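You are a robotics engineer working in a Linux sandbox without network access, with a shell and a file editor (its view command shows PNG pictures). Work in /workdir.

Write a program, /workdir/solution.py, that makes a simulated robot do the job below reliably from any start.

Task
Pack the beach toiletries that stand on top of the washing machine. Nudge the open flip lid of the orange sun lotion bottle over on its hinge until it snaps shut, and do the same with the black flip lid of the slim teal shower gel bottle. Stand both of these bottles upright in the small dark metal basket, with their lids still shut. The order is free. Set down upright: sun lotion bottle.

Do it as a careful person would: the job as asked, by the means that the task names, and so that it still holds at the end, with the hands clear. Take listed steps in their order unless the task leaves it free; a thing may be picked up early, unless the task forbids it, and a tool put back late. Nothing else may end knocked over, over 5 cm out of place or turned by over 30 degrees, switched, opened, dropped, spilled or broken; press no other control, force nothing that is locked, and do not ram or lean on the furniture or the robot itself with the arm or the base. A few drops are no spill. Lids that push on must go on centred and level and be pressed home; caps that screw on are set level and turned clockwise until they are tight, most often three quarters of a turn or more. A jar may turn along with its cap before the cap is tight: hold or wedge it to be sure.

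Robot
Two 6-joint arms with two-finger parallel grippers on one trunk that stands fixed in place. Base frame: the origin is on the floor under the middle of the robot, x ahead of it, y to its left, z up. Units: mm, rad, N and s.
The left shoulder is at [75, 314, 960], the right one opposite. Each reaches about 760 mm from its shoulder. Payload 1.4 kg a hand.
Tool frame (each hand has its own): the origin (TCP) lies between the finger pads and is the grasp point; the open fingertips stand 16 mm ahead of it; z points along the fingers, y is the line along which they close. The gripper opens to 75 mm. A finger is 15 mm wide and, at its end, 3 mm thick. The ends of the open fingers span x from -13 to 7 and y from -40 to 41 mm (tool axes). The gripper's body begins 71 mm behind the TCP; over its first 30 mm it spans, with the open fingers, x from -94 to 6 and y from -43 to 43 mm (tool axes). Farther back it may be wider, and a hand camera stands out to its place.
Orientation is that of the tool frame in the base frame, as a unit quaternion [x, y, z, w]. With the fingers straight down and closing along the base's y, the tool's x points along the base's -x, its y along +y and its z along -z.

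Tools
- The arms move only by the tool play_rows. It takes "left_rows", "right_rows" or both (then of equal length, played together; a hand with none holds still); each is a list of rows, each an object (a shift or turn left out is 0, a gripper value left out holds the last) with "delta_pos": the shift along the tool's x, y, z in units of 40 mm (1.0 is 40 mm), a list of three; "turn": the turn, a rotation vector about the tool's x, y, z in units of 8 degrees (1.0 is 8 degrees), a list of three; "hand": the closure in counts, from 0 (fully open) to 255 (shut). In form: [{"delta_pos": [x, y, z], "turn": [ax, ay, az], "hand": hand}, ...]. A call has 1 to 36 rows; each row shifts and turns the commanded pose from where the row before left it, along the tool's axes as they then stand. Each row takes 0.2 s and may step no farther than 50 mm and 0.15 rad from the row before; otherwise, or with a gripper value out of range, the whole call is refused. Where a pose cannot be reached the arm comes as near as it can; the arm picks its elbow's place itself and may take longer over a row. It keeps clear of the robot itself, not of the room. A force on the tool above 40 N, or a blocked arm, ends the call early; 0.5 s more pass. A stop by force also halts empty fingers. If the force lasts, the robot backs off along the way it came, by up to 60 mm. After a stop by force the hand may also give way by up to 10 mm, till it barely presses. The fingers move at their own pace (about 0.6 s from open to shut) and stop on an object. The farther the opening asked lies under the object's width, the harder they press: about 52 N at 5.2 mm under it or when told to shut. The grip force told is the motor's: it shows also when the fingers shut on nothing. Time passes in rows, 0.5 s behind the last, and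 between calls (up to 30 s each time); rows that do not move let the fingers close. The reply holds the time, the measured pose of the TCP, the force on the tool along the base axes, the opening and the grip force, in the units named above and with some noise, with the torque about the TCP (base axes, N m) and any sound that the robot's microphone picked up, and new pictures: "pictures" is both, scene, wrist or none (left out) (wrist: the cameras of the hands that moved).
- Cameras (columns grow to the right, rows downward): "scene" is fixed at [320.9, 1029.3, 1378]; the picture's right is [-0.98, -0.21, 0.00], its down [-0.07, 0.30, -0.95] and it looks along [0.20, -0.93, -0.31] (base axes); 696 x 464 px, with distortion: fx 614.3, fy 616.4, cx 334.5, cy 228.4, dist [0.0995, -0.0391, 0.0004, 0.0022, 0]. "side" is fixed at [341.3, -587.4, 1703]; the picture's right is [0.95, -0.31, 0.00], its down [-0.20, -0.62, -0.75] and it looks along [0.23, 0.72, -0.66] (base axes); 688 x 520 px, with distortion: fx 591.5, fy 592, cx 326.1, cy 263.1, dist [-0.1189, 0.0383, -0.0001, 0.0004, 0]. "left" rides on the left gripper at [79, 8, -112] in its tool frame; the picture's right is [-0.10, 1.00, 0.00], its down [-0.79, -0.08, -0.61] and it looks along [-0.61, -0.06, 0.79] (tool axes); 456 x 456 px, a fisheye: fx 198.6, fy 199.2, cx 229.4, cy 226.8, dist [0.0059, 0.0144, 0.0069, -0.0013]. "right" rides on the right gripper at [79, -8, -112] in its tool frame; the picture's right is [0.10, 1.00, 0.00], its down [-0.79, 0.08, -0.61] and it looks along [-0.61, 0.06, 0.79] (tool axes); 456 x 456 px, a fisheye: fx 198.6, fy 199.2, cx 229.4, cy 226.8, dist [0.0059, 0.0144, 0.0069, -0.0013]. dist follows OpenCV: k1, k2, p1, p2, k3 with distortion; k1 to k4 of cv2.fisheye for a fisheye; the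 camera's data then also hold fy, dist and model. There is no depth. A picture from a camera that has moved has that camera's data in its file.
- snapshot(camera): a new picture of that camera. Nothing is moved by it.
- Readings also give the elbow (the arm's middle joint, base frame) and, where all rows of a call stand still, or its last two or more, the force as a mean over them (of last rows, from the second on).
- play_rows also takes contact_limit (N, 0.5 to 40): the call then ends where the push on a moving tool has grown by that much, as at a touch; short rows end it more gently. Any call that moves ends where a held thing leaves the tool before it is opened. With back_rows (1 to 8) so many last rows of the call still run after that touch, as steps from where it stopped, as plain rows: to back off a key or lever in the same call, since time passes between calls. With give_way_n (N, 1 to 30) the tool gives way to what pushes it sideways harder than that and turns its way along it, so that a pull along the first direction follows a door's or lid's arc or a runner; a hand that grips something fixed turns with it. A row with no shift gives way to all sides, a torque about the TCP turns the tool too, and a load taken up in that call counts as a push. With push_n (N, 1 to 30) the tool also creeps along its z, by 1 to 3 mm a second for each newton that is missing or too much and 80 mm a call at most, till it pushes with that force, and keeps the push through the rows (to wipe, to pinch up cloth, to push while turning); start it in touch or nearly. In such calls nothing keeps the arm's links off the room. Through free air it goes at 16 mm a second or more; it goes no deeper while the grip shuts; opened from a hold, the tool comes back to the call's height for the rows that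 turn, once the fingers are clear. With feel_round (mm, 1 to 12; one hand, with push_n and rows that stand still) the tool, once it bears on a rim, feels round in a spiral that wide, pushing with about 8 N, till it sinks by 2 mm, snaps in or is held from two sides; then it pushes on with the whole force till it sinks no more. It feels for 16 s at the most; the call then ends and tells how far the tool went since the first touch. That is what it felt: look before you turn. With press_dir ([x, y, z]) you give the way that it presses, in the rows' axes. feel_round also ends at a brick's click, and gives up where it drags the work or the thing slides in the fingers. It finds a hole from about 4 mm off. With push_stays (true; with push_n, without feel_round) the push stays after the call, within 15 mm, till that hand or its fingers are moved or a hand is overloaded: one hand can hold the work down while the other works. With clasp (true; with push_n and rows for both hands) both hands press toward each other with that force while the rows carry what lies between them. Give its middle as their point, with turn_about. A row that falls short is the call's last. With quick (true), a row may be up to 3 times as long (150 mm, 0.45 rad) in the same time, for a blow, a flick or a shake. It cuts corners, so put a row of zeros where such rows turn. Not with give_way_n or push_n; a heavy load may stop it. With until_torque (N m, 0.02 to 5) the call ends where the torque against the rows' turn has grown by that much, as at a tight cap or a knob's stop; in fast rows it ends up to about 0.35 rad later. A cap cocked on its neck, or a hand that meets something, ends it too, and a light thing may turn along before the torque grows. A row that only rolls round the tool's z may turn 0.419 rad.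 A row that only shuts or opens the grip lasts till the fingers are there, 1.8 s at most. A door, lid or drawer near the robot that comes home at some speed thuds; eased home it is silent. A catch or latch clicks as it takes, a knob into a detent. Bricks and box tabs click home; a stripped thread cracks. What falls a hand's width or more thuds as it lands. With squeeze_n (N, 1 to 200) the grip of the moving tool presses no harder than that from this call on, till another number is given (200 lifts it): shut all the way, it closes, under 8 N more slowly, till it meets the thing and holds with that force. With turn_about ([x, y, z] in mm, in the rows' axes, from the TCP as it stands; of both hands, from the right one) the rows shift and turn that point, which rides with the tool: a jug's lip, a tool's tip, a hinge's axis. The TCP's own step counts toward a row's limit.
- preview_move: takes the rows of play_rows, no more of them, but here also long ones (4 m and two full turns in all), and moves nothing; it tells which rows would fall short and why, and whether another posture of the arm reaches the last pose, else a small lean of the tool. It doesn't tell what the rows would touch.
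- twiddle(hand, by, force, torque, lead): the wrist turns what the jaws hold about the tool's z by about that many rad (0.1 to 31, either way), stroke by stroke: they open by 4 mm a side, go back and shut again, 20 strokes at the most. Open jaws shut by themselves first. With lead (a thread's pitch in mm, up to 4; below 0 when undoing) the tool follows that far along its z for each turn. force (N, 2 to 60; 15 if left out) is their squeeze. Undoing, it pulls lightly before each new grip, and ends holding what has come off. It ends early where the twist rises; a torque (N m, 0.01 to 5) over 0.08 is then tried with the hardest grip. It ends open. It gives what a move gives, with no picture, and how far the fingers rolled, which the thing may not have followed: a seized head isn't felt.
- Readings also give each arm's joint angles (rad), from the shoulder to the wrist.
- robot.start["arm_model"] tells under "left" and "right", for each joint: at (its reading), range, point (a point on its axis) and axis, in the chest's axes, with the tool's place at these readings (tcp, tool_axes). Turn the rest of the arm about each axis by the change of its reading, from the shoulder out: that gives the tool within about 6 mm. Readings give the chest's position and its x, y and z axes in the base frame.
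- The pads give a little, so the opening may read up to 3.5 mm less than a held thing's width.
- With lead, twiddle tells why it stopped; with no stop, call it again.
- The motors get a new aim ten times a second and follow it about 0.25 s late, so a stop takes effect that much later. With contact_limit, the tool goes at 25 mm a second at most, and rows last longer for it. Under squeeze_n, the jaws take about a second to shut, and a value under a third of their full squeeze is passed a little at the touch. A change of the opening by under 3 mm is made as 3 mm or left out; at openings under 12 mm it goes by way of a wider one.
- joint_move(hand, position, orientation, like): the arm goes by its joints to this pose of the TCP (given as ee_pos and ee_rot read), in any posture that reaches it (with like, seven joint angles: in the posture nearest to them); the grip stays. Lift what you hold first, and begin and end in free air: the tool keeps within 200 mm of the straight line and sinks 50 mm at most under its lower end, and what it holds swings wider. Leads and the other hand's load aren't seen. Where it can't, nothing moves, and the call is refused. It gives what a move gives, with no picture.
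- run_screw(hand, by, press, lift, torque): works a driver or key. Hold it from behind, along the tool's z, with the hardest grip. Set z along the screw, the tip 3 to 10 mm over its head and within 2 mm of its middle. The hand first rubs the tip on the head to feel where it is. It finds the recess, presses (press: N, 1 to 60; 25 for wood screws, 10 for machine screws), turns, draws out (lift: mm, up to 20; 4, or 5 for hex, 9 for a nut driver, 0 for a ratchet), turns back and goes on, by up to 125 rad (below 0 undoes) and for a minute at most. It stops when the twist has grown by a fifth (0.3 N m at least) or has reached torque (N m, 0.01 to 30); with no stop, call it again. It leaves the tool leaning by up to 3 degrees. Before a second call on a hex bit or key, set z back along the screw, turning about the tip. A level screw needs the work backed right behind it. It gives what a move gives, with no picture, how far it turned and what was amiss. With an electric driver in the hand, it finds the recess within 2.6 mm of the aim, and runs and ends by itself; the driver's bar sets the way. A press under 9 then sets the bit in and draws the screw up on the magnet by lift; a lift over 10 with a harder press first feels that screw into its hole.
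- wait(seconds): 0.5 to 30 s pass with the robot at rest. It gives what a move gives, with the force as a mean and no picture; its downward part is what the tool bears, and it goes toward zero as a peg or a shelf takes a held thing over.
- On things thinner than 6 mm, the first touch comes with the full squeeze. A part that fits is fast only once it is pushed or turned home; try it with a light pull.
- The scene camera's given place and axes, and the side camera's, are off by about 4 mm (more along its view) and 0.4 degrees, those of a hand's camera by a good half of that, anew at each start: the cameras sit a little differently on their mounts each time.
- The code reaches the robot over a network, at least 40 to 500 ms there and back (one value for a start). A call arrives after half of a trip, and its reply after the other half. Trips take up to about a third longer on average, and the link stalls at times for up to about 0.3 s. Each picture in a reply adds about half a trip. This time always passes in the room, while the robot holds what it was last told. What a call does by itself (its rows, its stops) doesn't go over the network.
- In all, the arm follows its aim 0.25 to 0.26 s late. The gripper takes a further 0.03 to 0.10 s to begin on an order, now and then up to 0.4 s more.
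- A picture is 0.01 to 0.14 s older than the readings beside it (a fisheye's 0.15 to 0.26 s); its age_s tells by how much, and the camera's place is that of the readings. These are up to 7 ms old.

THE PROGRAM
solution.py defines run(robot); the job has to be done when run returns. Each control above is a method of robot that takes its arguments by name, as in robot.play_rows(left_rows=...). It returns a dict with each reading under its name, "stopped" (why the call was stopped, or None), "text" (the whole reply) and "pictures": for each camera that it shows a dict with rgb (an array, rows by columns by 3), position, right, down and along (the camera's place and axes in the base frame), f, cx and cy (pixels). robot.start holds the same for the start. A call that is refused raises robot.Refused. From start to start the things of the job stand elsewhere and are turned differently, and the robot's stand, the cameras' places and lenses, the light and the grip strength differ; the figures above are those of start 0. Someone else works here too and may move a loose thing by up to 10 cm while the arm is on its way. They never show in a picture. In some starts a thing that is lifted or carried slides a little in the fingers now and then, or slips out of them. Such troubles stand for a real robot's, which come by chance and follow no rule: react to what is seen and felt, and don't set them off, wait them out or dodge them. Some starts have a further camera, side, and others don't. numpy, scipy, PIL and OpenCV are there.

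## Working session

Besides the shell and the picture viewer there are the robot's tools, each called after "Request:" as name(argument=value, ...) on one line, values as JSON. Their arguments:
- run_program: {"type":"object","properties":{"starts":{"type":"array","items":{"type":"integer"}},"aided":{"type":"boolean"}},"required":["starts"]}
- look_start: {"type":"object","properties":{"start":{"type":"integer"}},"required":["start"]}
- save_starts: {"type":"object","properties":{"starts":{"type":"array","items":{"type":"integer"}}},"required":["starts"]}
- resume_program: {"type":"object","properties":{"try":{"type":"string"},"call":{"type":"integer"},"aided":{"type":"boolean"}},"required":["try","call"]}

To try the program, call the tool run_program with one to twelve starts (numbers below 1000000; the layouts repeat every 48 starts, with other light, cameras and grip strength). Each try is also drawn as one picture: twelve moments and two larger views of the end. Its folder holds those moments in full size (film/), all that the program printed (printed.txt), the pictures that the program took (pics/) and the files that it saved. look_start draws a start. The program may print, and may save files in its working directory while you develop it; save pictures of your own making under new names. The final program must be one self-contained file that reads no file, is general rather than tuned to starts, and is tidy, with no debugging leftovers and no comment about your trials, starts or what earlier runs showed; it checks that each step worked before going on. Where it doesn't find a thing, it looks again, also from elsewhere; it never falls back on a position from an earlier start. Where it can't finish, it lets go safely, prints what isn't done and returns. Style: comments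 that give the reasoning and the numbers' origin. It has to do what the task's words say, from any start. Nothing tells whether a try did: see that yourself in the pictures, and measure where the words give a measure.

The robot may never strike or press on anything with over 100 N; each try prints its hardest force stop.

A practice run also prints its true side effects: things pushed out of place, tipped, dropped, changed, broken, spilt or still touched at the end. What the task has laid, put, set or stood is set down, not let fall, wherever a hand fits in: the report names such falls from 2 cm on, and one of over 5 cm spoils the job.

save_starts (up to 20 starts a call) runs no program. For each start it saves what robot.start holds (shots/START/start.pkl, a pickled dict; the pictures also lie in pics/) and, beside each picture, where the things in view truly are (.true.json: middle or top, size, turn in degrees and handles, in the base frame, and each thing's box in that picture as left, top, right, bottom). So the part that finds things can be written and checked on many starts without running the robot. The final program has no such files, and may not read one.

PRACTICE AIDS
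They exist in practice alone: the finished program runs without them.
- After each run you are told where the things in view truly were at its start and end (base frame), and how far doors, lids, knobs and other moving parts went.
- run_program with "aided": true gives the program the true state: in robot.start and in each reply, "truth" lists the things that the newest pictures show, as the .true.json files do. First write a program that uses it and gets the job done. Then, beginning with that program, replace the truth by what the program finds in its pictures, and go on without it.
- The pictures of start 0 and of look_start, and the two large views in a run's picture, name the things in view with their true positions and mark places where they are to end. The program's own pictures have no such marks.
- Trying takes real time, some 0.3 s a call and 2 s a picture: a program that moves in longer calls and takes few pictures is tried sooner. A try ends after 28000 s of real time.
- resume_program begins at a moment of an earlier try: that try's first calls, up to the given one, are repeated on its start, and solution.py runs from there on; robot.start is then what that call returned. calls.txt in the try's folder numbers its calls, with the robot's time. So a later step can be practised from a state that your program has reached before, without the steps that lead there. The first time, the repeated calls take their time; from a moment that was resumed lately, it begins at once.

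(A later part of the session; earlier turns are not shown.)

View /workdir/runs/025_start1/film.png

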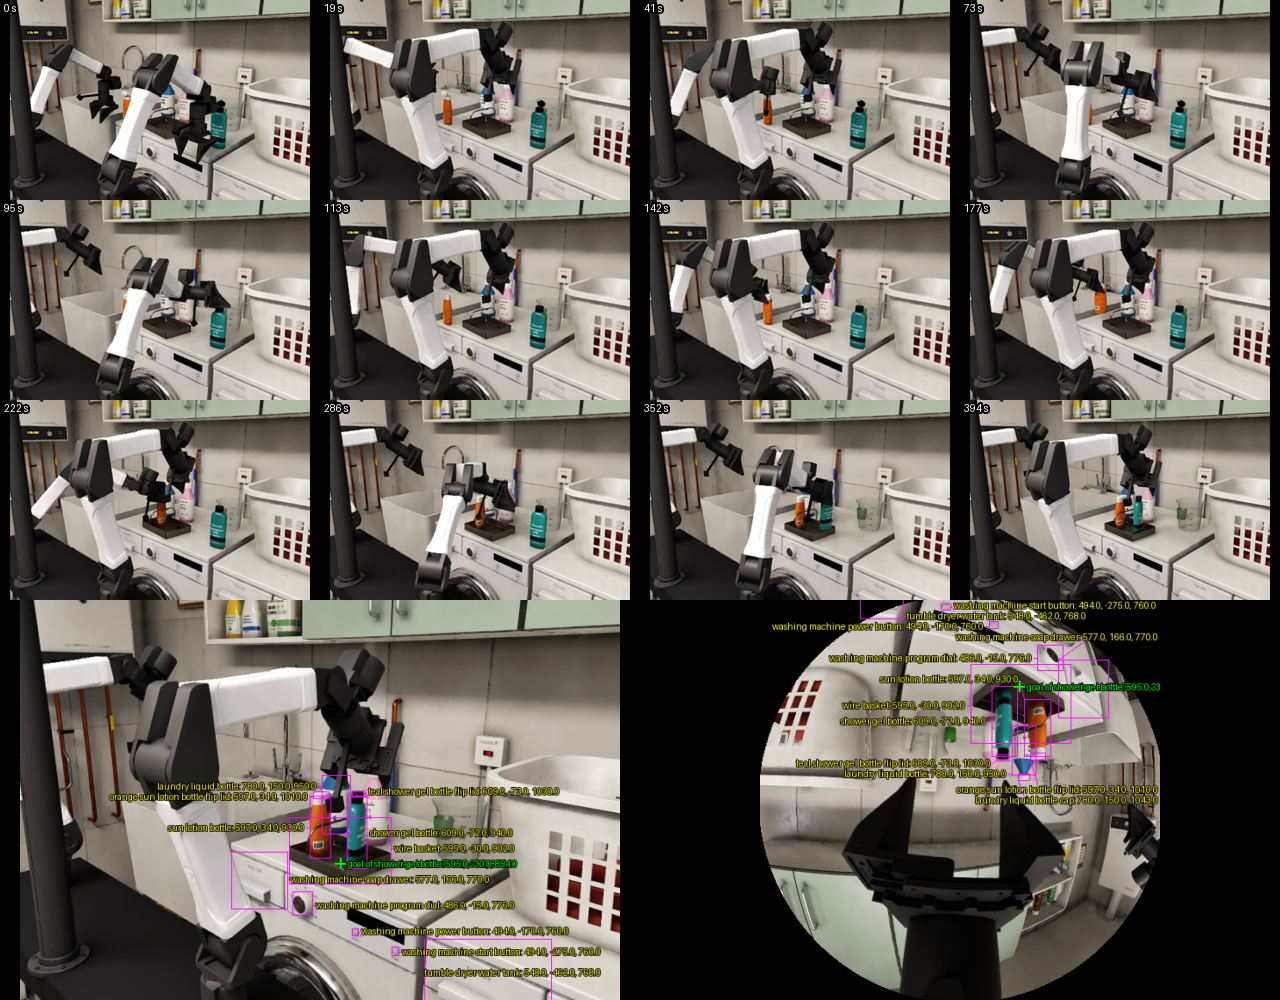

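```bash
cd /workdir; ls; wc -l src/*.py dev/rec.py dev/run1.py; cat src/a_base.py src/b_vision.py
```

```text
__pycache__
dev
mk.sh
pics
runs
shots
solution.py
src
src_024
src_old
start0
  117 src/a_base.py
  201 src/b_vision.py
  262 src/c_things.py
  145 src/d_arm.py
  326 src/e_task.py
  239 src/f_transfer.py
   29 dev/rec.py
   24 dev/run1.py
 1343 total
import contextlib

import cv2
import numpy as np
from scipy.spatial import ConvexHull
from scipy.spatial.transform import Rotation

UP = np.array([0.0, 0.0, 1.0])
WORKTOP = 850.0   # standard appliance height; only the first guess, each close look measures it


class Setback(Exception):
    """A step did not work; the job is looked at afresh and the step is tried again."""


# ------------------------------------------------------------------ geometry

def unit(v):
    v = np.asarray(v, float)
    return v / np.maximum(np.linalg.norm(v, axis=-1, keepdims=True), 1e-12)


def rot(v):
    return Rotation.from_rotvec(v).as_matrix()


def rotvec(R):
    return Rotation.from_matrix(R).as_rotvec()


def spin(degrees):
    return rot(UP * np.radians(degrees))


def pose(R, p):
    """A 4 x 4 pose, or a stack of them."""
    T = np.zeros(np.broadcast_shapes(np.shape(R)[:-2], np.shape(p)[:-1]) + (4, 4))
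    T[..., :3, :3], T[..., :3, 3], T[..., 3, 3] = R, p, 1
    return T


def place(T, points):
    return np.asarray(points, float) @ T[:3, :3].T + T[:3, 3]


def shifted(T, by):
    return pose(T[..., :3, :3], T[..., :3, 3] + by)


def between(a, b, shares):
    """Poses on the straight way from a to b."""
    turn = rotvec(a[:3, :3].T @ b[:3, :3])
    shares = np.asarray(shares, float)[..., None]
    return pose(a[:3, :3] @ rot(shares * turn), a[:3, 3] + shares * (b[:3, 3] - a[:3, 3]))


def distance(a, b):
    """From pose to pose in mm, where a radian counts like 300 mm."""
    return max(np.linalg.norm(a[:3, 3] - b[:3, 3]), 300 * np.linalg.norm(rotvec(a[:3, :3].T @ b[:3, :3])))


def line(poses, pace):
    """Poses at most pace mm apart, from behind the first one through all the others."""
    counts = [1 + int(distance(a, b) / pace) for a, b in zip(poses, poses[1:])]
    return np.vstack([between(a, b, np.arange(1, n + 1) / n) for a, b, n in zip(poses, poses[1:], counts)])


def heading(v):
    return np.degrees(np.arctan2(v[1], v[0]))


def lean(T):
    """Degrees between a thing's own z and the vertical."""
    return np.degrees(np.arccos(np.clip(T[2, 2], -1, 1)))


def aim(yaw, pitch, roll=0.0):
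    """Tool axes with the fingers heading for yaw, pitch degrees under level, the camera below."""
    fingers_down = np.diag([-1.0, 1.0, -1.0])
    return spin(yaw) @ rot([0, np.radians(pitch - 90), 0]) @ fingers_down @ spin(roll)


def oval(a, b, z, power=2.4, n=48):
    """A level superellipse; 2.4 is the squareness of the bottles' sections."""
    t = (np.arange(n) + 0.5) * 2 * np.pi / n
    x, y = (np.sign(c) * np.abs(c) ** (2 / power) for c in (np.cos(t), np.sin(t)))
    return np.stack([a * x, b * y, np.full(n, z)], -1)


def box(xs, ys, zs):
    return np.array([[x, y, z] for x in xs for y in ys for z in zs], float)


def finger(side, opening):
    """Corners of one finger in tool axes: a triangular plate, 3 mm thick at its end, 24 at its root."""
    outline = [(7, 16, 3), (-11, 16, 3), (7, -55, 24), (-94, -55, 24), (7, -68, 24), (-94, -68, 24)]
    return np.array([[x, side * (opening / 2 + y), z] for x, z, thick in outline for y in (0, thick)])


PALM = box((-94, 7), (-43, 43), (-66, -101))
WRIST = box((-74, -14), (-30, 30), (-101, -200))
CAMERA = box((-14, 93), (-20, 20), (-98, -128))   # with its stalk


def hand_parts(opening):
    return [finger(-1, opening), finger(1, opening), PALM, WRIST, CAMERA]


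def gaps(goals, parts, points):
    """For each tool pose, how far the points stay from the convex parts (tool axes), at the least."""
    least = np.full(len(goals), np.inf)
    for part in parts:
        faces = np.unique(ConvexHull(part).equations.round(5), axis=0)
        normals = np.float32(faces[:, :3] @ np.swapaxes(goals[:, :3, :3], 1, 2))
        offsets = np.float32(faces[:, 3:] - normals @ goals[:, :3, 3:])
        least = np.minimum(least, (normals @ np.float32(points.T) + offsets).max(1).min(1))
    return least


# ------------------------------------------------------------------ pictures

def sample(image, uv):
    """Bilinear samples of an image at any array of pixel positions; 0 outside it."""
    points = np.asarray(uv, np.float32).reshape(-1, 2)
    padded = np.vstack([points, np.zeros((-len(points) % 512, 2), np.float32)])
    values = cv2.remap(image, padded.reshape(-1, 512, 2), None, cv2.INTER_LINEAR)
    values = values.reshape(len(padded), *image.shape[2:])[:len(points)]
    return values.reshape(np.shape(uv)[:-1] + image.shape[2:])


class View:
    """One picture with its camera. `free` is 1 where the picture shows the room."""

    def __init__(self, picture):
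        self.rgb = np.ascontiguousarray(picture["rgb"]).astype(np.uint8)
        self.colour = self.rgb.astype(np.float32)
        self.grey = self.colour.mean(2)
        self.hsv = cv2.cvtColor(cv2.GaussianBlur(self.colour, (0, 0), 0.8) / 255, cv2.COLOR_RGB2HSV)
        self.pos = np.array(picture["position"], float)
        u, _, vt = np.linalg.svd(np.array([picture[k] for k in ("right", "down", "along")], float).T)
        self.R = u @ vt
        self.f = np.array([picture["f"], picture.get("fy", picture["f"])], float)
        self.c = np.array([picture["cx"], picture["cy"]], float)
        self.dist = np.r_[picture.get("dist", []), np.zeros(5)][:5]
        self.fisheye = picture.get("model") == "fisheye"
        self.free = np.zeros(self.grey.shape, np.float32)
        self.free[3:-3, 3:-3] = 1
        if self.fisheye:
            rows, columns = np.indices(self.grey.shape)
            self.free *= np.hypot(columns - self.c[0], rows - self.c[1]) < min(self.grey.shape) / 2 - 6

    def pixels(self, q):
        """Pixels of points given in the camera's own axes (OpenCV's two lens models)."""
        k = self.dist
        if self.fisheye:
            r = np.hypot(q[..., 0], q[..., 1]) + 1e-9
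            t = np.minimum(np.arctan2(r, q[..., 2]), 1.9)
            t = t * np.polyval([k[3], k[2], k[1], k[0], 1], t * t)
            return self.c + self.f * q[..., :2] * (t / r)[..., None]
        x, y = (np.clip(q[..., i] / np.maximum(q[..., 2], 1e-6), -1.1, 1.1) for i in (0, 1))
        r2 = x * x + y * y
        g = np.polyval([k[4], k[1], k[0], 1], r2)
        return self.c + self.f * np.stack([x * g + 2 * k[2] * x * y + k[3] * (r2 + 2 * x * x),
                                           y * g + 2 * k[3] * x * y + k[2] * (r2 + 2 * y * y)], -1)

    def project(self, points):
        return self.pixels((np.asarray(points, float) - self.pos) @ self.R)

    def flat(self, points, corners):
        """Points in mm as an ideal camera here would see them; aimed at a body's nearest corner, it sees all of it."""
        ahead = corners[np.linalg.norm(corners - self.pos, axis=1).argmin()] - self.pos
        w, d = unit(ahead), points - self.pos
        a = unit(np.cross(w, self.R[:, 1]))
        scale = np.linalg.norm(ahead) / np.maximum(d @ w, 1)
        return (np.stack([d @ a, d @ np.cross(w, a)], -1) * scale[:, None]).astype(np.float32)

    def outline(self, corners):
        """Points in space along the outline of a convex body, and their outward normals in pixels."""
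        a = corners[cv2.convexHull(self.flat(corners, corners), returnPoints=False)[:, 0]]
        b = np.roll(a, -1, 0)
        run = np.r_[0, np.cumsum(np.linalg.norm(self.project(b) - self.project(a), axis=1) + 1e-6)]
        count = int(np.clip(run[-1] / 2.5, 24, 160))
        at = (np.arange(count) + 0.5) * run[-1] / count
        k = np.searchsorted(run, at) - 1
        points = a[k] + (b - a)[k] * ((at - run[k]) / np.diff(run)[k])[:, None]
        uv = self.project(points)
        normals = unit(self.project(points + 0.2 * unit(b - a)[k]) - uv) @ [[0, -1], [1, 0]]
        return points, normals * np.sign(np.sum(normals * (uv - uv.mean(0))))

    def depth_in(self, points, corners):
        """How many mm the points lie inside the outline of a convex body (below 0: outside)."""
        hull = cv2.convexHull(self.flat(corners, corners))[:, 0]
        outward = unit(np.roll(hull, -1, 0) - hull) @ [[0, -1], [1, 0]]
        return -((self.flat(points, corners)[:, None] - hull) * outward).sum(-1).max(1)

    def hide(self, corners):
        """Marks the picture of a convex body as not showing the room."""
        polygon = np.round(self.project(self.outline(corners)[0])).astype(np.int32)
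        cv2.fillPoly(self.free, [polygon], 0)
        cv2.polylines(self.free, [polygon], True, 0, 5)

    def shows(self, points):
        return sample(self.free, self.project(points)) > 0.9

    def tint(self, hue, spread, saturation):
        """0 to 1 for each pixel: how well it matches a strong colour."""
        h, s, v = np.moveaxis(self.hsv, 2, 0)
        return (np.clip((spread - np.abs((h - hue + 180) % 360 - 180)) / 6, 0, 1)
                * np.clip((s - saturation) / 0.12, 0, 1) * np.clip((v - 0.07) / 0.05, 0, 1))


def seek_edges(view, image, points, normals, reach):
    """Along each normal, within reach pixels: where the image falls most steeply, and by how much.

    Of a colour image any change counts. Nearer edges are preferred.
    """
    step = max(0.5, reach / 8)
    s = np.arange(-np.ceil(reach / step) - 2, np.ceil(reach / step) + 3) * step
    line = view.project(points)[:, None] + s[:, None] * normals[:, None]
    along = (normals @ [[0, -1], [1, 0]])[:, None]
    profile = np.mean([sample(image, line + o * along) for o in (-0.8, 0, 0.8)], 0)
    fall, s = profile[:, :-4] - profile[:, 4:], s[2:-2]
    if fall.ndim == 3:
        fall = np.linalg.norm(fall, axis=-1)
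    k = np.clip((fall * np.exp(-0.5 * (s / reach) ** 2)).argmax(1), 1, len(s) - 2)
    a, b, c = (fall[np.arange(len(k)), k + i] for i in (-1, 0, 1))
    offset = s[k] + step / 2 * np.clip((a - c) / np.minimum(a - 2 * b + c, -1e-6), -1, 1)
    return offset, b * ((b >= a) & (b >= c))


def straight_lines(view):
    """The two end rays of each straight line in a fisheye picture, found in five unbent cut-outs."""
    f, half = 260.0, 200
    rows, columns = np.mgrid[-half:half + 1, -half:half + 1]
    grid = np.stack([columns / f, rows / f, np.ones(rows.shape)], -1)
    detector = cv2.createLineSegmentDetector(cv2.LSD_REFINE_STD, 0.8, 0.6, 1.0)
    ends = [np.zeros((0, 2, 3))]
    for turn in ((0, 0, 0), (0.5, 0.6, 0), (0.5, -0.6, 0), (-0.5, 0.65, 0), (-0.5, -0.65, 0)):
        uv = view.pixels(grid @ rot(turn).T).astype(np.float32)
        found = detector.detect(cv2.remap(view.grey.astype(np.uint8), uv, None, cv2.INTER_CUBIC))[0]
        if found is not None:
            xy = (found.reshape(-1, 2, 2) - half) / f
            ends.append(unit(np.dstack([xy, np.ones((len(xy), 2))])) @ rot(turn).T)
    a, b = np.moveaxis(np.vstack(ends), 1, 0)
    keep = np.linalg.norm(a - b, axis=1) > 0.07
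    for t in (0.1, 0.5, 0.9):
        keep &= sample(view.free, view.pixels(a + t * (b - a))) > 0.5
    return a[keep], b[keep]


def true_axes(view, guesses):
    """A hand camera's true axes, from guesses that may be off by 0.1 rad.

    Tile joints, cupboards and machines run along the base axes, so the camera is turned until
    the planes through their lines hold those axes. Other lines lose their weight as the
    tolerance narrows. The result that most lines agree with wins.
    """
    a, b = straight_lines(view)
    length, normal, middle = np.linalg.norm(a - b, axis=1), unit(np.cross(a, b)), unit(a + b)
    noise = 0.002 + 0.0012 / length   # each end is good to about a quarter of a pixel
    each, results = np.arange(len(a)), []
    for guess in guesses:
        R = guess
        for slack in np.r_[np.geomspace(0.1, 0.006, 10), np.zeros(4)]:
            lever = np.sqrt(np.maximum(1 - (middle @ R.T) ** 2, 0.05))
            miss = normal @ R.T / lever
            axis = np.abs(miss).argmin(1)
            miss = miss[each, axis]
            J = np.cross(normal @ R.T, np.eye(3)[axis]) / lever[each, axis, None]
            variance = noise ** 2 + slack ** 2
            agreement = 1 / (1 + miss ** 2 / (2 * variance)) ** 2
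            weight = agreement * (length / 0.15 if slack else 1) / variance
            H = (J.T * weight) @ J + np.eye(3) / 0.1 ** 2
            R = rot(-np.linalg.solve(H, J.T @ (weight * miss) + rotvec(R @ guess.T) / 0.1 ** 2)) @ R
        results.append((agreement @ length, R))
    return max(results, key=lambda result: result[0])[1]


def fit(thing, T, views, doubt):
    """Moves a thing's model from pose T until its outline lies on the edges in all the views.

    doubt: how far T may be off (3 x mm, 3 x degrees, base axes). Among several cameras, a fixed one
    may stand 4 mm from its given place, a hand's 8 mm. Returns the pose, the thing's pose as each
    view has it, and for each view the share of the outline that has an edge within a pixel.
    """
    play = [0.1] if len(views) == 1 else [8 if view.fisheye else 4 for view in views]
    spread = np.r_[doubt[:3], np.radians(doubt[3:]), np.repeat(play, 3)]
    x, shares = np.zeros(len(spread)), np.zeros(len(views))

    def posed(i=None):
        now = pose(rot(x[3:6]) @ T[:3, :3], T[:3, 3] + x[:3])
        return now if i is None else shifted(now, x[6 + 3 * i:9 + 3 * i])

    # Edges are sought first as far off as the doubt allows, at last within 2 pixels.
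    widest = [max(12, 1.5 * max(doubt[:3]) * view.f[0] / np.linalg.norm(T[:3, 3] + 90 * T[:3, 2] - view.pos))
              for view in views]
    for stage in (1, 0.85, 0.7, 0.55, 0.4, 0.2, 0, 0, 0):
        H = np.diag(1 / spread ** 2)
        g = -H @ x
        for i, view in enumerate(views):
            reach = 2 * (widest[i] / 2) ** stage
            points, normals, offset, found = thing.edges(view, posed(i), reach)
            shown = view.shows(points)
            shares[i] = np.sum(shown & found & (np.abs(offset) < 1)) / max(shown.sum(), 0.3 * len(shown))
            points, normals, offset = (a[shown & found] for a in (points, normals, offset))
            uv = view.project(points)
            slope = np.stack([((view.project(points + 0.1 * e) - uv) * normals).sum(1) / 0.1
                              for e in np.eye(3)], -1)
            J = np.zeros((len(points), len(x)))
            J[:, :3] = J[:, 6 + 3 * i:9 + 3 * i] = slope
            J[:, 3:6] = np.cross(points - posed(i)[:3, 3], slope)
            scale = max(0.6, reach / 3)
            weight = 1 / (scale ** 2 + offset ** 2)
            weight *= scale ** 2 * weight
            H += (J.T * weight) @ J
            g += J.T @ (weight * offset)
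        x += np.linalg.solve(H, g)
    return posed(), np.array([posed(i) for i in range(len(views))]), shares
```

```bash
cd /workdir; cat src/c_things.py
```

```text
# ------------------------------------------------------------------ the things

AREA = np.stack(np.meshgrid(np.arange(380.0, 960, 5), np.arange(-520.0, 560, 5), indexing="ij"), -1)
TURNS = [np.eye(4), pose(spin(180), [0, 0, 0])]   # an outline alone does not tell these apart


def on_worktop(xy, height=0.0):
    return np.concatenate([xy, np.full(xy.shape[:-1] + (1,), WORKTOP + height)], -1)


def strong(fall, least):
    """Edges that are at least a third as strong as the outline's good ones."""
    return fall > max(least, np.percentile(fall, 75) / 3)


class Bottle:
    """A coloured body with a cap. Own axes: origin under its foot, x along its width."""

    def __init__(self, name, sections, cap, colour, contrast):
        """sections and cap: (half width, half depth, height), measured off pictures.

        colour: hue, its tolerance and the least saturation. contrast: RGB weights, 0 on any grey.
        """
        self.name, self.colour, self.contrast = name, colour, np.float32(contrast)
        self.sections = np.array([*sections, cap], float)
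        self.low, self.shoulder, self.height = sections[0][2], sections[-1][2], cap[2]
        self.body = np.vstack([oval(*section) for section in sections])
        self.cap = np.vstack([oval(cap[0], cap[1], z) for z in (self.shoulder, self.height)])
        self.skin = np.vstack([self.ring(z, 12) for z in np.linspace(0, self.height, 12)])
        self.T = None

    def ring(self, z, n):
        a, b, heights = self.sections.T
        return oval(np.interp(z, heights, a), np.interp(z, heights, b), z, n=n)

    def outline(self, view, T):
        """The border of the coloured body: against the room, and against the cap."""
        body, cap = place(T, self.body), place(T, self.cap)
        (a, a_normals), (b, b_normals) = view.outline(body), view.outline(cap)
        bare, seam = view.depth_in(a, cap) < -0.7, view.depth_in(b, body) > 1
        return np.vstack([a[bare], b[seam]]), np.vstack([a_normals[bare], -b_normals[seam]])

    def edges(self, view, T, reach):
        points, normals = self.outline(view, T)
        offset, fall = seek_edges(view, view.colour @ self.contrast, points, normals, reach)
        return points, normals, offset, strong(fall, 8)

    def likeness(self, view, feet):
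        """For each place, up to 1: the colour is there where the body would be, and not around it."""
        tint, across = view.tint(*self.colour), unit(np.cross(feet - view.pos, UP))

        def mean(spots):
            return np.mean([sample(tint, view.project(feet + UP * z + across * y)) for y, z in spots], 0)

        heights, beside = np.linspace(self.low + 6, self.shoulder - 10, 7), self.sections[:, 0].max() + 12
        inside = [(y, z) for y in (-10, 10) for z in heights]
        around = [(y, z) for y in (-beside, beside) for z in heights[[1, 5]]]
        return np.clip(mean(inside) - mean(around + [(0, self.low - 30), (0, self.shoulder + 30)]), 0, 1)

    def guess(self, views):
        """The likeliest place on the worktop, and how many views' worth of colour speak for it."""
        feet = on_worktop(AREA)
        score = sum(self.likeness(view, feet) for view in views)
        return feet[np.unravel_index(score.argmax(), score.shape)], score.max()


class Toiletry(Bottle):
    """A bottle with a flip lid, which is hinged on the +y side of the cap's top rim."""

    HINGE, LID = 13.0, 8.0   # the hinge's distance from the axis, and the lid's thickness

    def __init__(self, *shape, band=None):
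        """band: the heights between which a black label runs round the body."""
        super().__init__(*shape)
        self.band = band
        rings = np.array([self.ring(z, 16) for z in np.linspace(3, self.shoulder - 3, 28)])
        areas = np.cross((np.roll(rings, -1, 1) - np.roll(rings, 1, 1)) / 2, np.gradient(rings, axis=0))
        coloured = (rings[..., 2] < band[0]) | (rings[..., 2] > band[1]) if band else rings[..., 2] > 0
        self.patches, self.areas = rings[coloured], areas[coloured]
        a, b, _ = self.sections[-1]
        self.shut_lid = np.vstack([oval(a - inset, b - inset, self.height + z)
                                   for inset, z in ((0, 0.5), (0, self.LID - 2), (2, self.LID))])
        self.hinge = np.array([0, self.HINGE, self.height])
        self.skin = np.vstack([self.skin, self.shut_lid[-48::6]])
        self.hull = np.vstack([oval(34, 18.5, z, n=12) for z in (0, self.height + self.LID)])
        self.shut = self.packed = self.fetched = False
        self.presses = 0

    def outline(self, view, T):
        """With the band's upper edge, which tells the height of a bottle whose sides are straight."""
        points, normals = super().outline(view, T)
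        if self.band is None:
            return points, normals
        ring = self.ring(self.band[1], 48)
        edge, along = place(T, ring), (np.roll(ring, -1, 0) - ring) @ T[:3, :3].T
        facing = np.sum(unit(np.cross(along, T[:3, 2])) * unit(view.pos - edge), 1) > 0.4
        downward = unit(view.project(edge + 0.1 * along) - view.project(edge)) @ [[0, 1], [-1, 0]]
        return np.vstack([points, edge[facing]]), np.vstack([normals, downward[facing]])

    def cover(self, view, poses):
        """For each pose, the solid angle over which the body lies on its colour, less that on other colours;
        and the solid angle of all that the picture would show of it.

        Print and highlights are filled in. What is very dark may be the body in shadow, and counts neither way.
        """
        size = 1 + 2 * int(4 * view.f[0] / np.linalg.norm(poses[0, :3, 3] - view.pos) + 0.5)
        tint = cv2.morphologyEx(view.tint(*self.colour), cv2.MORPH_CLOSE, np.ones((size, size), np.uint8))
        evidence = tint - view.free * (1 - tint) * np.clip(view.hsv[..., 2] / 0.1 - 1, 0, 1)
        turns = np.swapaxes(poses[:, :3, :3], 1, 2)
        points = self.patches @ turns + poses[:, None, :3, 3]
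        rays, uv = view.pos - points, view.project(points)
        seen = np.maximum(np.sum(self.areas @ turns * rays, -1), 0) / np.linalg.norm(rays, axis=-1) ** 3
        return np.sum(seen * sample(evidence, uv), 1), np.sum(seen * sample(view.free, uv), 1)

    def match(self, view, T):
        """1 where the body would lie all on its colour, -1 where on none of it."""
        cover, whole = self.cover(view, T[None])
        return cover[0] / max(whole[0], 1e-3)

    def best_fit(self, view, T, guesses, doubt):
        """Edges alone may catch on print or highlights, so the guesses that cover most colour are fitted too."""
        fits = []
        for guess in (T, *guesses[np.argsort(-self.cover(view, guesses)[0])[[0, 2, 5]]]):
            fits.append(fit(self, fit(self, guess, [view], doubt)[0], [view], doubt))
        covers = self.cover(view, np.array([found for found, _, _ in fits]))[0]
        return fits[np.argmax(covers / max(covers.max(), 1e-3) + [shares[0] for _, _, shares in fits])][0]

    def refind(self, view, doubt):
        """Its standing pose within about doubt mm of the known one, and whether it is really there."""
        guesses = shifted(self.T, box(*[np.linspace(-1.5, 1.5, 9) * doubt] * 3))
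        T = self.best_fit(view, self.T, guesses, [doubt, doubt, doubt, 0.2, 0.2, 2])
        return T, self.match(view, T) > 0.4

    def find_slid(self, view, tool, T):
        """Its pose after it has slid down or swung between the fingers, from pose T."""
        swings = rot(np.radians(box([0], range(-18, 19, 6), range(-15, 16, 5))))
        slides = box(range(-8, 49, 8), [0], range(-16, 25, 8)) @ rot([0, np.radians(-20), 0]).T
        guesses = tool @ pose(swings[:, None], slides).reshape(-1, 4, 4) @ np.linalg.inv(tool) @ T
        return self.best_fit(view, T, guesses, [4, 4, 4, 3, 3, 4])

    def lid(self, angle):
        return (self.shut_lid - self.hinge) @ rot([-np.radians(angle), 0, 0]).T + self.hinge

    def find(self, views):
        """Like fit, from the likeliest place. The open lid shows the hinge's side; a folded one's is remembered."""
        foot, _ = self.guess(views)
        T, own, shares = max((fit(self, pose(spin(yaw), foot), views, [15, 15, 3, 0.3, 0.3, 40])
                              for yaw in (0, 45, 90, 135)), key=lambda result: result[2].sum())
        known = self.T[:3, 0] if self.presses and self.T is not None else np.zeros(3)
        turn = max(TURNS, key=lambda turn: self.openness(views, own @ turn) + 0.12 * known @ (T @ turn)[:3, 0])
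        return T @ turn, own @ turn, shares

    def openness(self, views, poses):
        """How well the views show the lid standing up, at the 80 degrees at which its hinge holds it."""
        return np.mean([self.lid_match(view, T, 80) for view, T in zip(views, poses)])

    def lid_match(self, view, T, angle):
        """The share of the lid's outline, at this angle, along which the picture has an edge."""
        points, normals = view.outline(place(T, self.lid(angle)))
        offset, fall = seek_edges(view, view.colour, points, normals, 2)
        hidden = np.maximum(view.depth_in(points, place(T, self.cap)), view.depth_in(points, place(T, self.body)))
        use = view.shows(points) & (hidden < -1)
        return np.sum(use * np.clip(fall / 25, 0, 1) * np.exp(-offset ** 2)) / max(use.sum(), 0.3 * len(use))


def toiletries():
    lotion = Toiletry("sun lotion bottle",
                      [(23, 10.5, 0), (26.7, 14.6, 4), (29.2, 16.1, 15), (31.7, 17.2, 35), (32.8, 17.8, 55),
                       (32.3, 17.6, 75), (30.8, 16.9, 95), (27.2, 14.9, 115), (23.7, 12.9, 135.4)],
                      (23.6, 13, 151.6), (21, 19, 0.55), (1, 0, -1))
    gel = Toiletry("shower gel bottle",
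                   [(28.8, 15.6, 0), (31.5, 17.2, 4), (32.7, 17.7, 12), (32.7, 17.7, 133), (30.4, 16.6, 143.5),
                    (26.3, 14.6, 150.5), (19.8, 13.4, 154.5), (16.2, 12.6, 155.9)],
                   (16.2, 12.6, 171.8), (178, 22, 0.35), (-1, 0.7, 0.3), band=(31.5, 48.8))
    return [lotion, gel]


def detergents():
    """The two tall bottles at the back, which are only kept clear of. Their colour begins above the label."""
    shape = [(39, 39, 128), (39, 39, 143), (17, 17, 183)], (19, 19, 203)
    return [Bottle("blue bottle", *shape, (210, 18, 0.35), (-1, 0, 1)),
            Bottle("pink bottle", *shape, (335, 26, 0.1), (0.6, -1, 0.4))]


class Basket:
    """The tray. Own axes: origin under its middle, y along its length, handle on the -y side."""

    name = "basket"
    HALF = np.array([80.0, 100.0])
    WALL, FLOOR, RIM = 3.0, 4.0, 35.0
    HANDLE_Y, HANDLE_TOP = -25.0, 103.0

    def __init__(self):
        t = np.linspace(0, np.pi / 2, 5)
        arc = np.stack([np.cos(t), np.sin(t)], -1)
        # The outline that pictures show: the corners and the upper and lower edges are rounded.
        self.tray = np.array([[sx * x, sy * y, z] for inset, z in ((1, 2), (0.5, self.RIM - 2))
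                              for x, y in self.HALF - inset - 7 + 7 * arc for sx in (-1, 1) for sy in (-1, 1)])
        # The wire's middle line: a leg, a bend of 40 mm radius and a straight top, mirrored.
        half = np.vstack([[[79, 42], [79, 51]], [39, 60] + 40 * arc, [[28, 100], [17, 100], [6, 100]]])
        arch = np.vstack([half, half[::-1] * [-1, 1]])
        self.handle = np.insert(arch, 1, self.HANDLE_Y, axis=1)
        rim = box((-1, 1), (-1, 1), [1])[[0, 1, 3, 2, 0]] * [*(self.HALF - self.WALL), self.RIM]
        self.skin = np.vstack([self.handle, *(np.linspace(a, b, 16) for a, b in zip(rim, rim[1:]))])
        self.T = None

    def edges(self, view, T, reach):
        points, normals = view.outline(place(T, self.tray))
        offset, fall = seek_edges(view, -view.grey, points, normals, reach)
        return points, normals, offset, strong(fall, 15)

    def refind(self, view, doubt):
        """Its pose within about doubt mm of the known one, and whether it is really there."""
        T, _, shares = fit(self, self.T, [view], [doubt, doubt, doubt, 0.3, 0.3, 3])
        return T, shares[0] > 0.3

    def holds(self, point):
        return bool((np.abs(place(np.linalg.inv(self.T), point)[:2]) < self.HALF).all())

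    def guesses(self, views):
        """Poses at which a dark rectangle with a light surround lies on the worktop, best first."""
        dark, seen = 0, 1e-3
        for view in views:
            uv = view.project(on_worktop(AREA, self.RIM / 2))
            grey, free = sample(view.grey, uv), sample(view.free, uv) > 0.9
            if free.any():
                dark = dark + free * np.clip(1.5 - 2.2 * grey / np.percentile(grey[free], 80), 0, 1)
                seen = seen + free
        grid = np.stack(np.mgrid[-36:37, -36:37], -1) * 5.0
        found = []
        for yaw in range(0, 180, 10):
            beyond = (np.abs(grid @ spin(yaw)[:2, :2]) - self.HALF).max(-1)
            inside, around = beyond < 0, (beyond > 10) & (beyond < 45)
            score = cv2.filter2D(np.float32(dark / seen), -1, inside / inside.sum() - around / around.sum())
            best = np.unravel_index(score.argmax(), score.shape)
            found.append((score[best], pose(spin(yaw), on_worktop(AREA[best]))))
        return [T for _, T in sorted(found, key=lambda item: -item[0])]

    def find(self, views):
        """Like fit, from the best guesses. The hand cameras show on which side the handle is."""
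        guesses = self.guesses(views)
        guesses = guesses[:3] + [guesses[0] @ pose(spin(90), [0, 0, 0])]
        T, own, shares = max((fit(self, G, views, [15, 15, 3, 0.3, 0.3, 20]) for G in guesses),
                             key=lambda result: result[2].sum())
        turn = max(TURNS, key=lambda turn: sum(self.handle_match(view, P @ turn)
                                               for view, P in zip(views, own) if view.fisheye))
        return T @ turn, own @ turn, shares

    def handle_match(self, view, T):
        """How clearly a thin line, darker or lighter than both its sides, runs along the handle."""
        points = place(T, self.handle)
        uv = view.project(points)
        normals = unit(np.gradient(uv, axis=0)) @ [[0, -1], [1, 0]]
        gap = 1.5 + 4 * view.f[0] / np.linalg.norm(points - view.pos, axis=1)
        light = np.log(view.grey + 20)
        best = 0
        for shift in (-1.5, -0.75, 0, 0.75, 1.5):
            a, b, c = (sample(light, uv + normals * (shift + k * gap)[:, None]) for k in (-1, 0, 1))
            best = np.maximum(best, np.maximum(np.minimum(a, c) - b, b - np.maximum(a, c)))
        return np.mean(np.clip(best / 0.2, 0, 1) * view.shows(points))
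```

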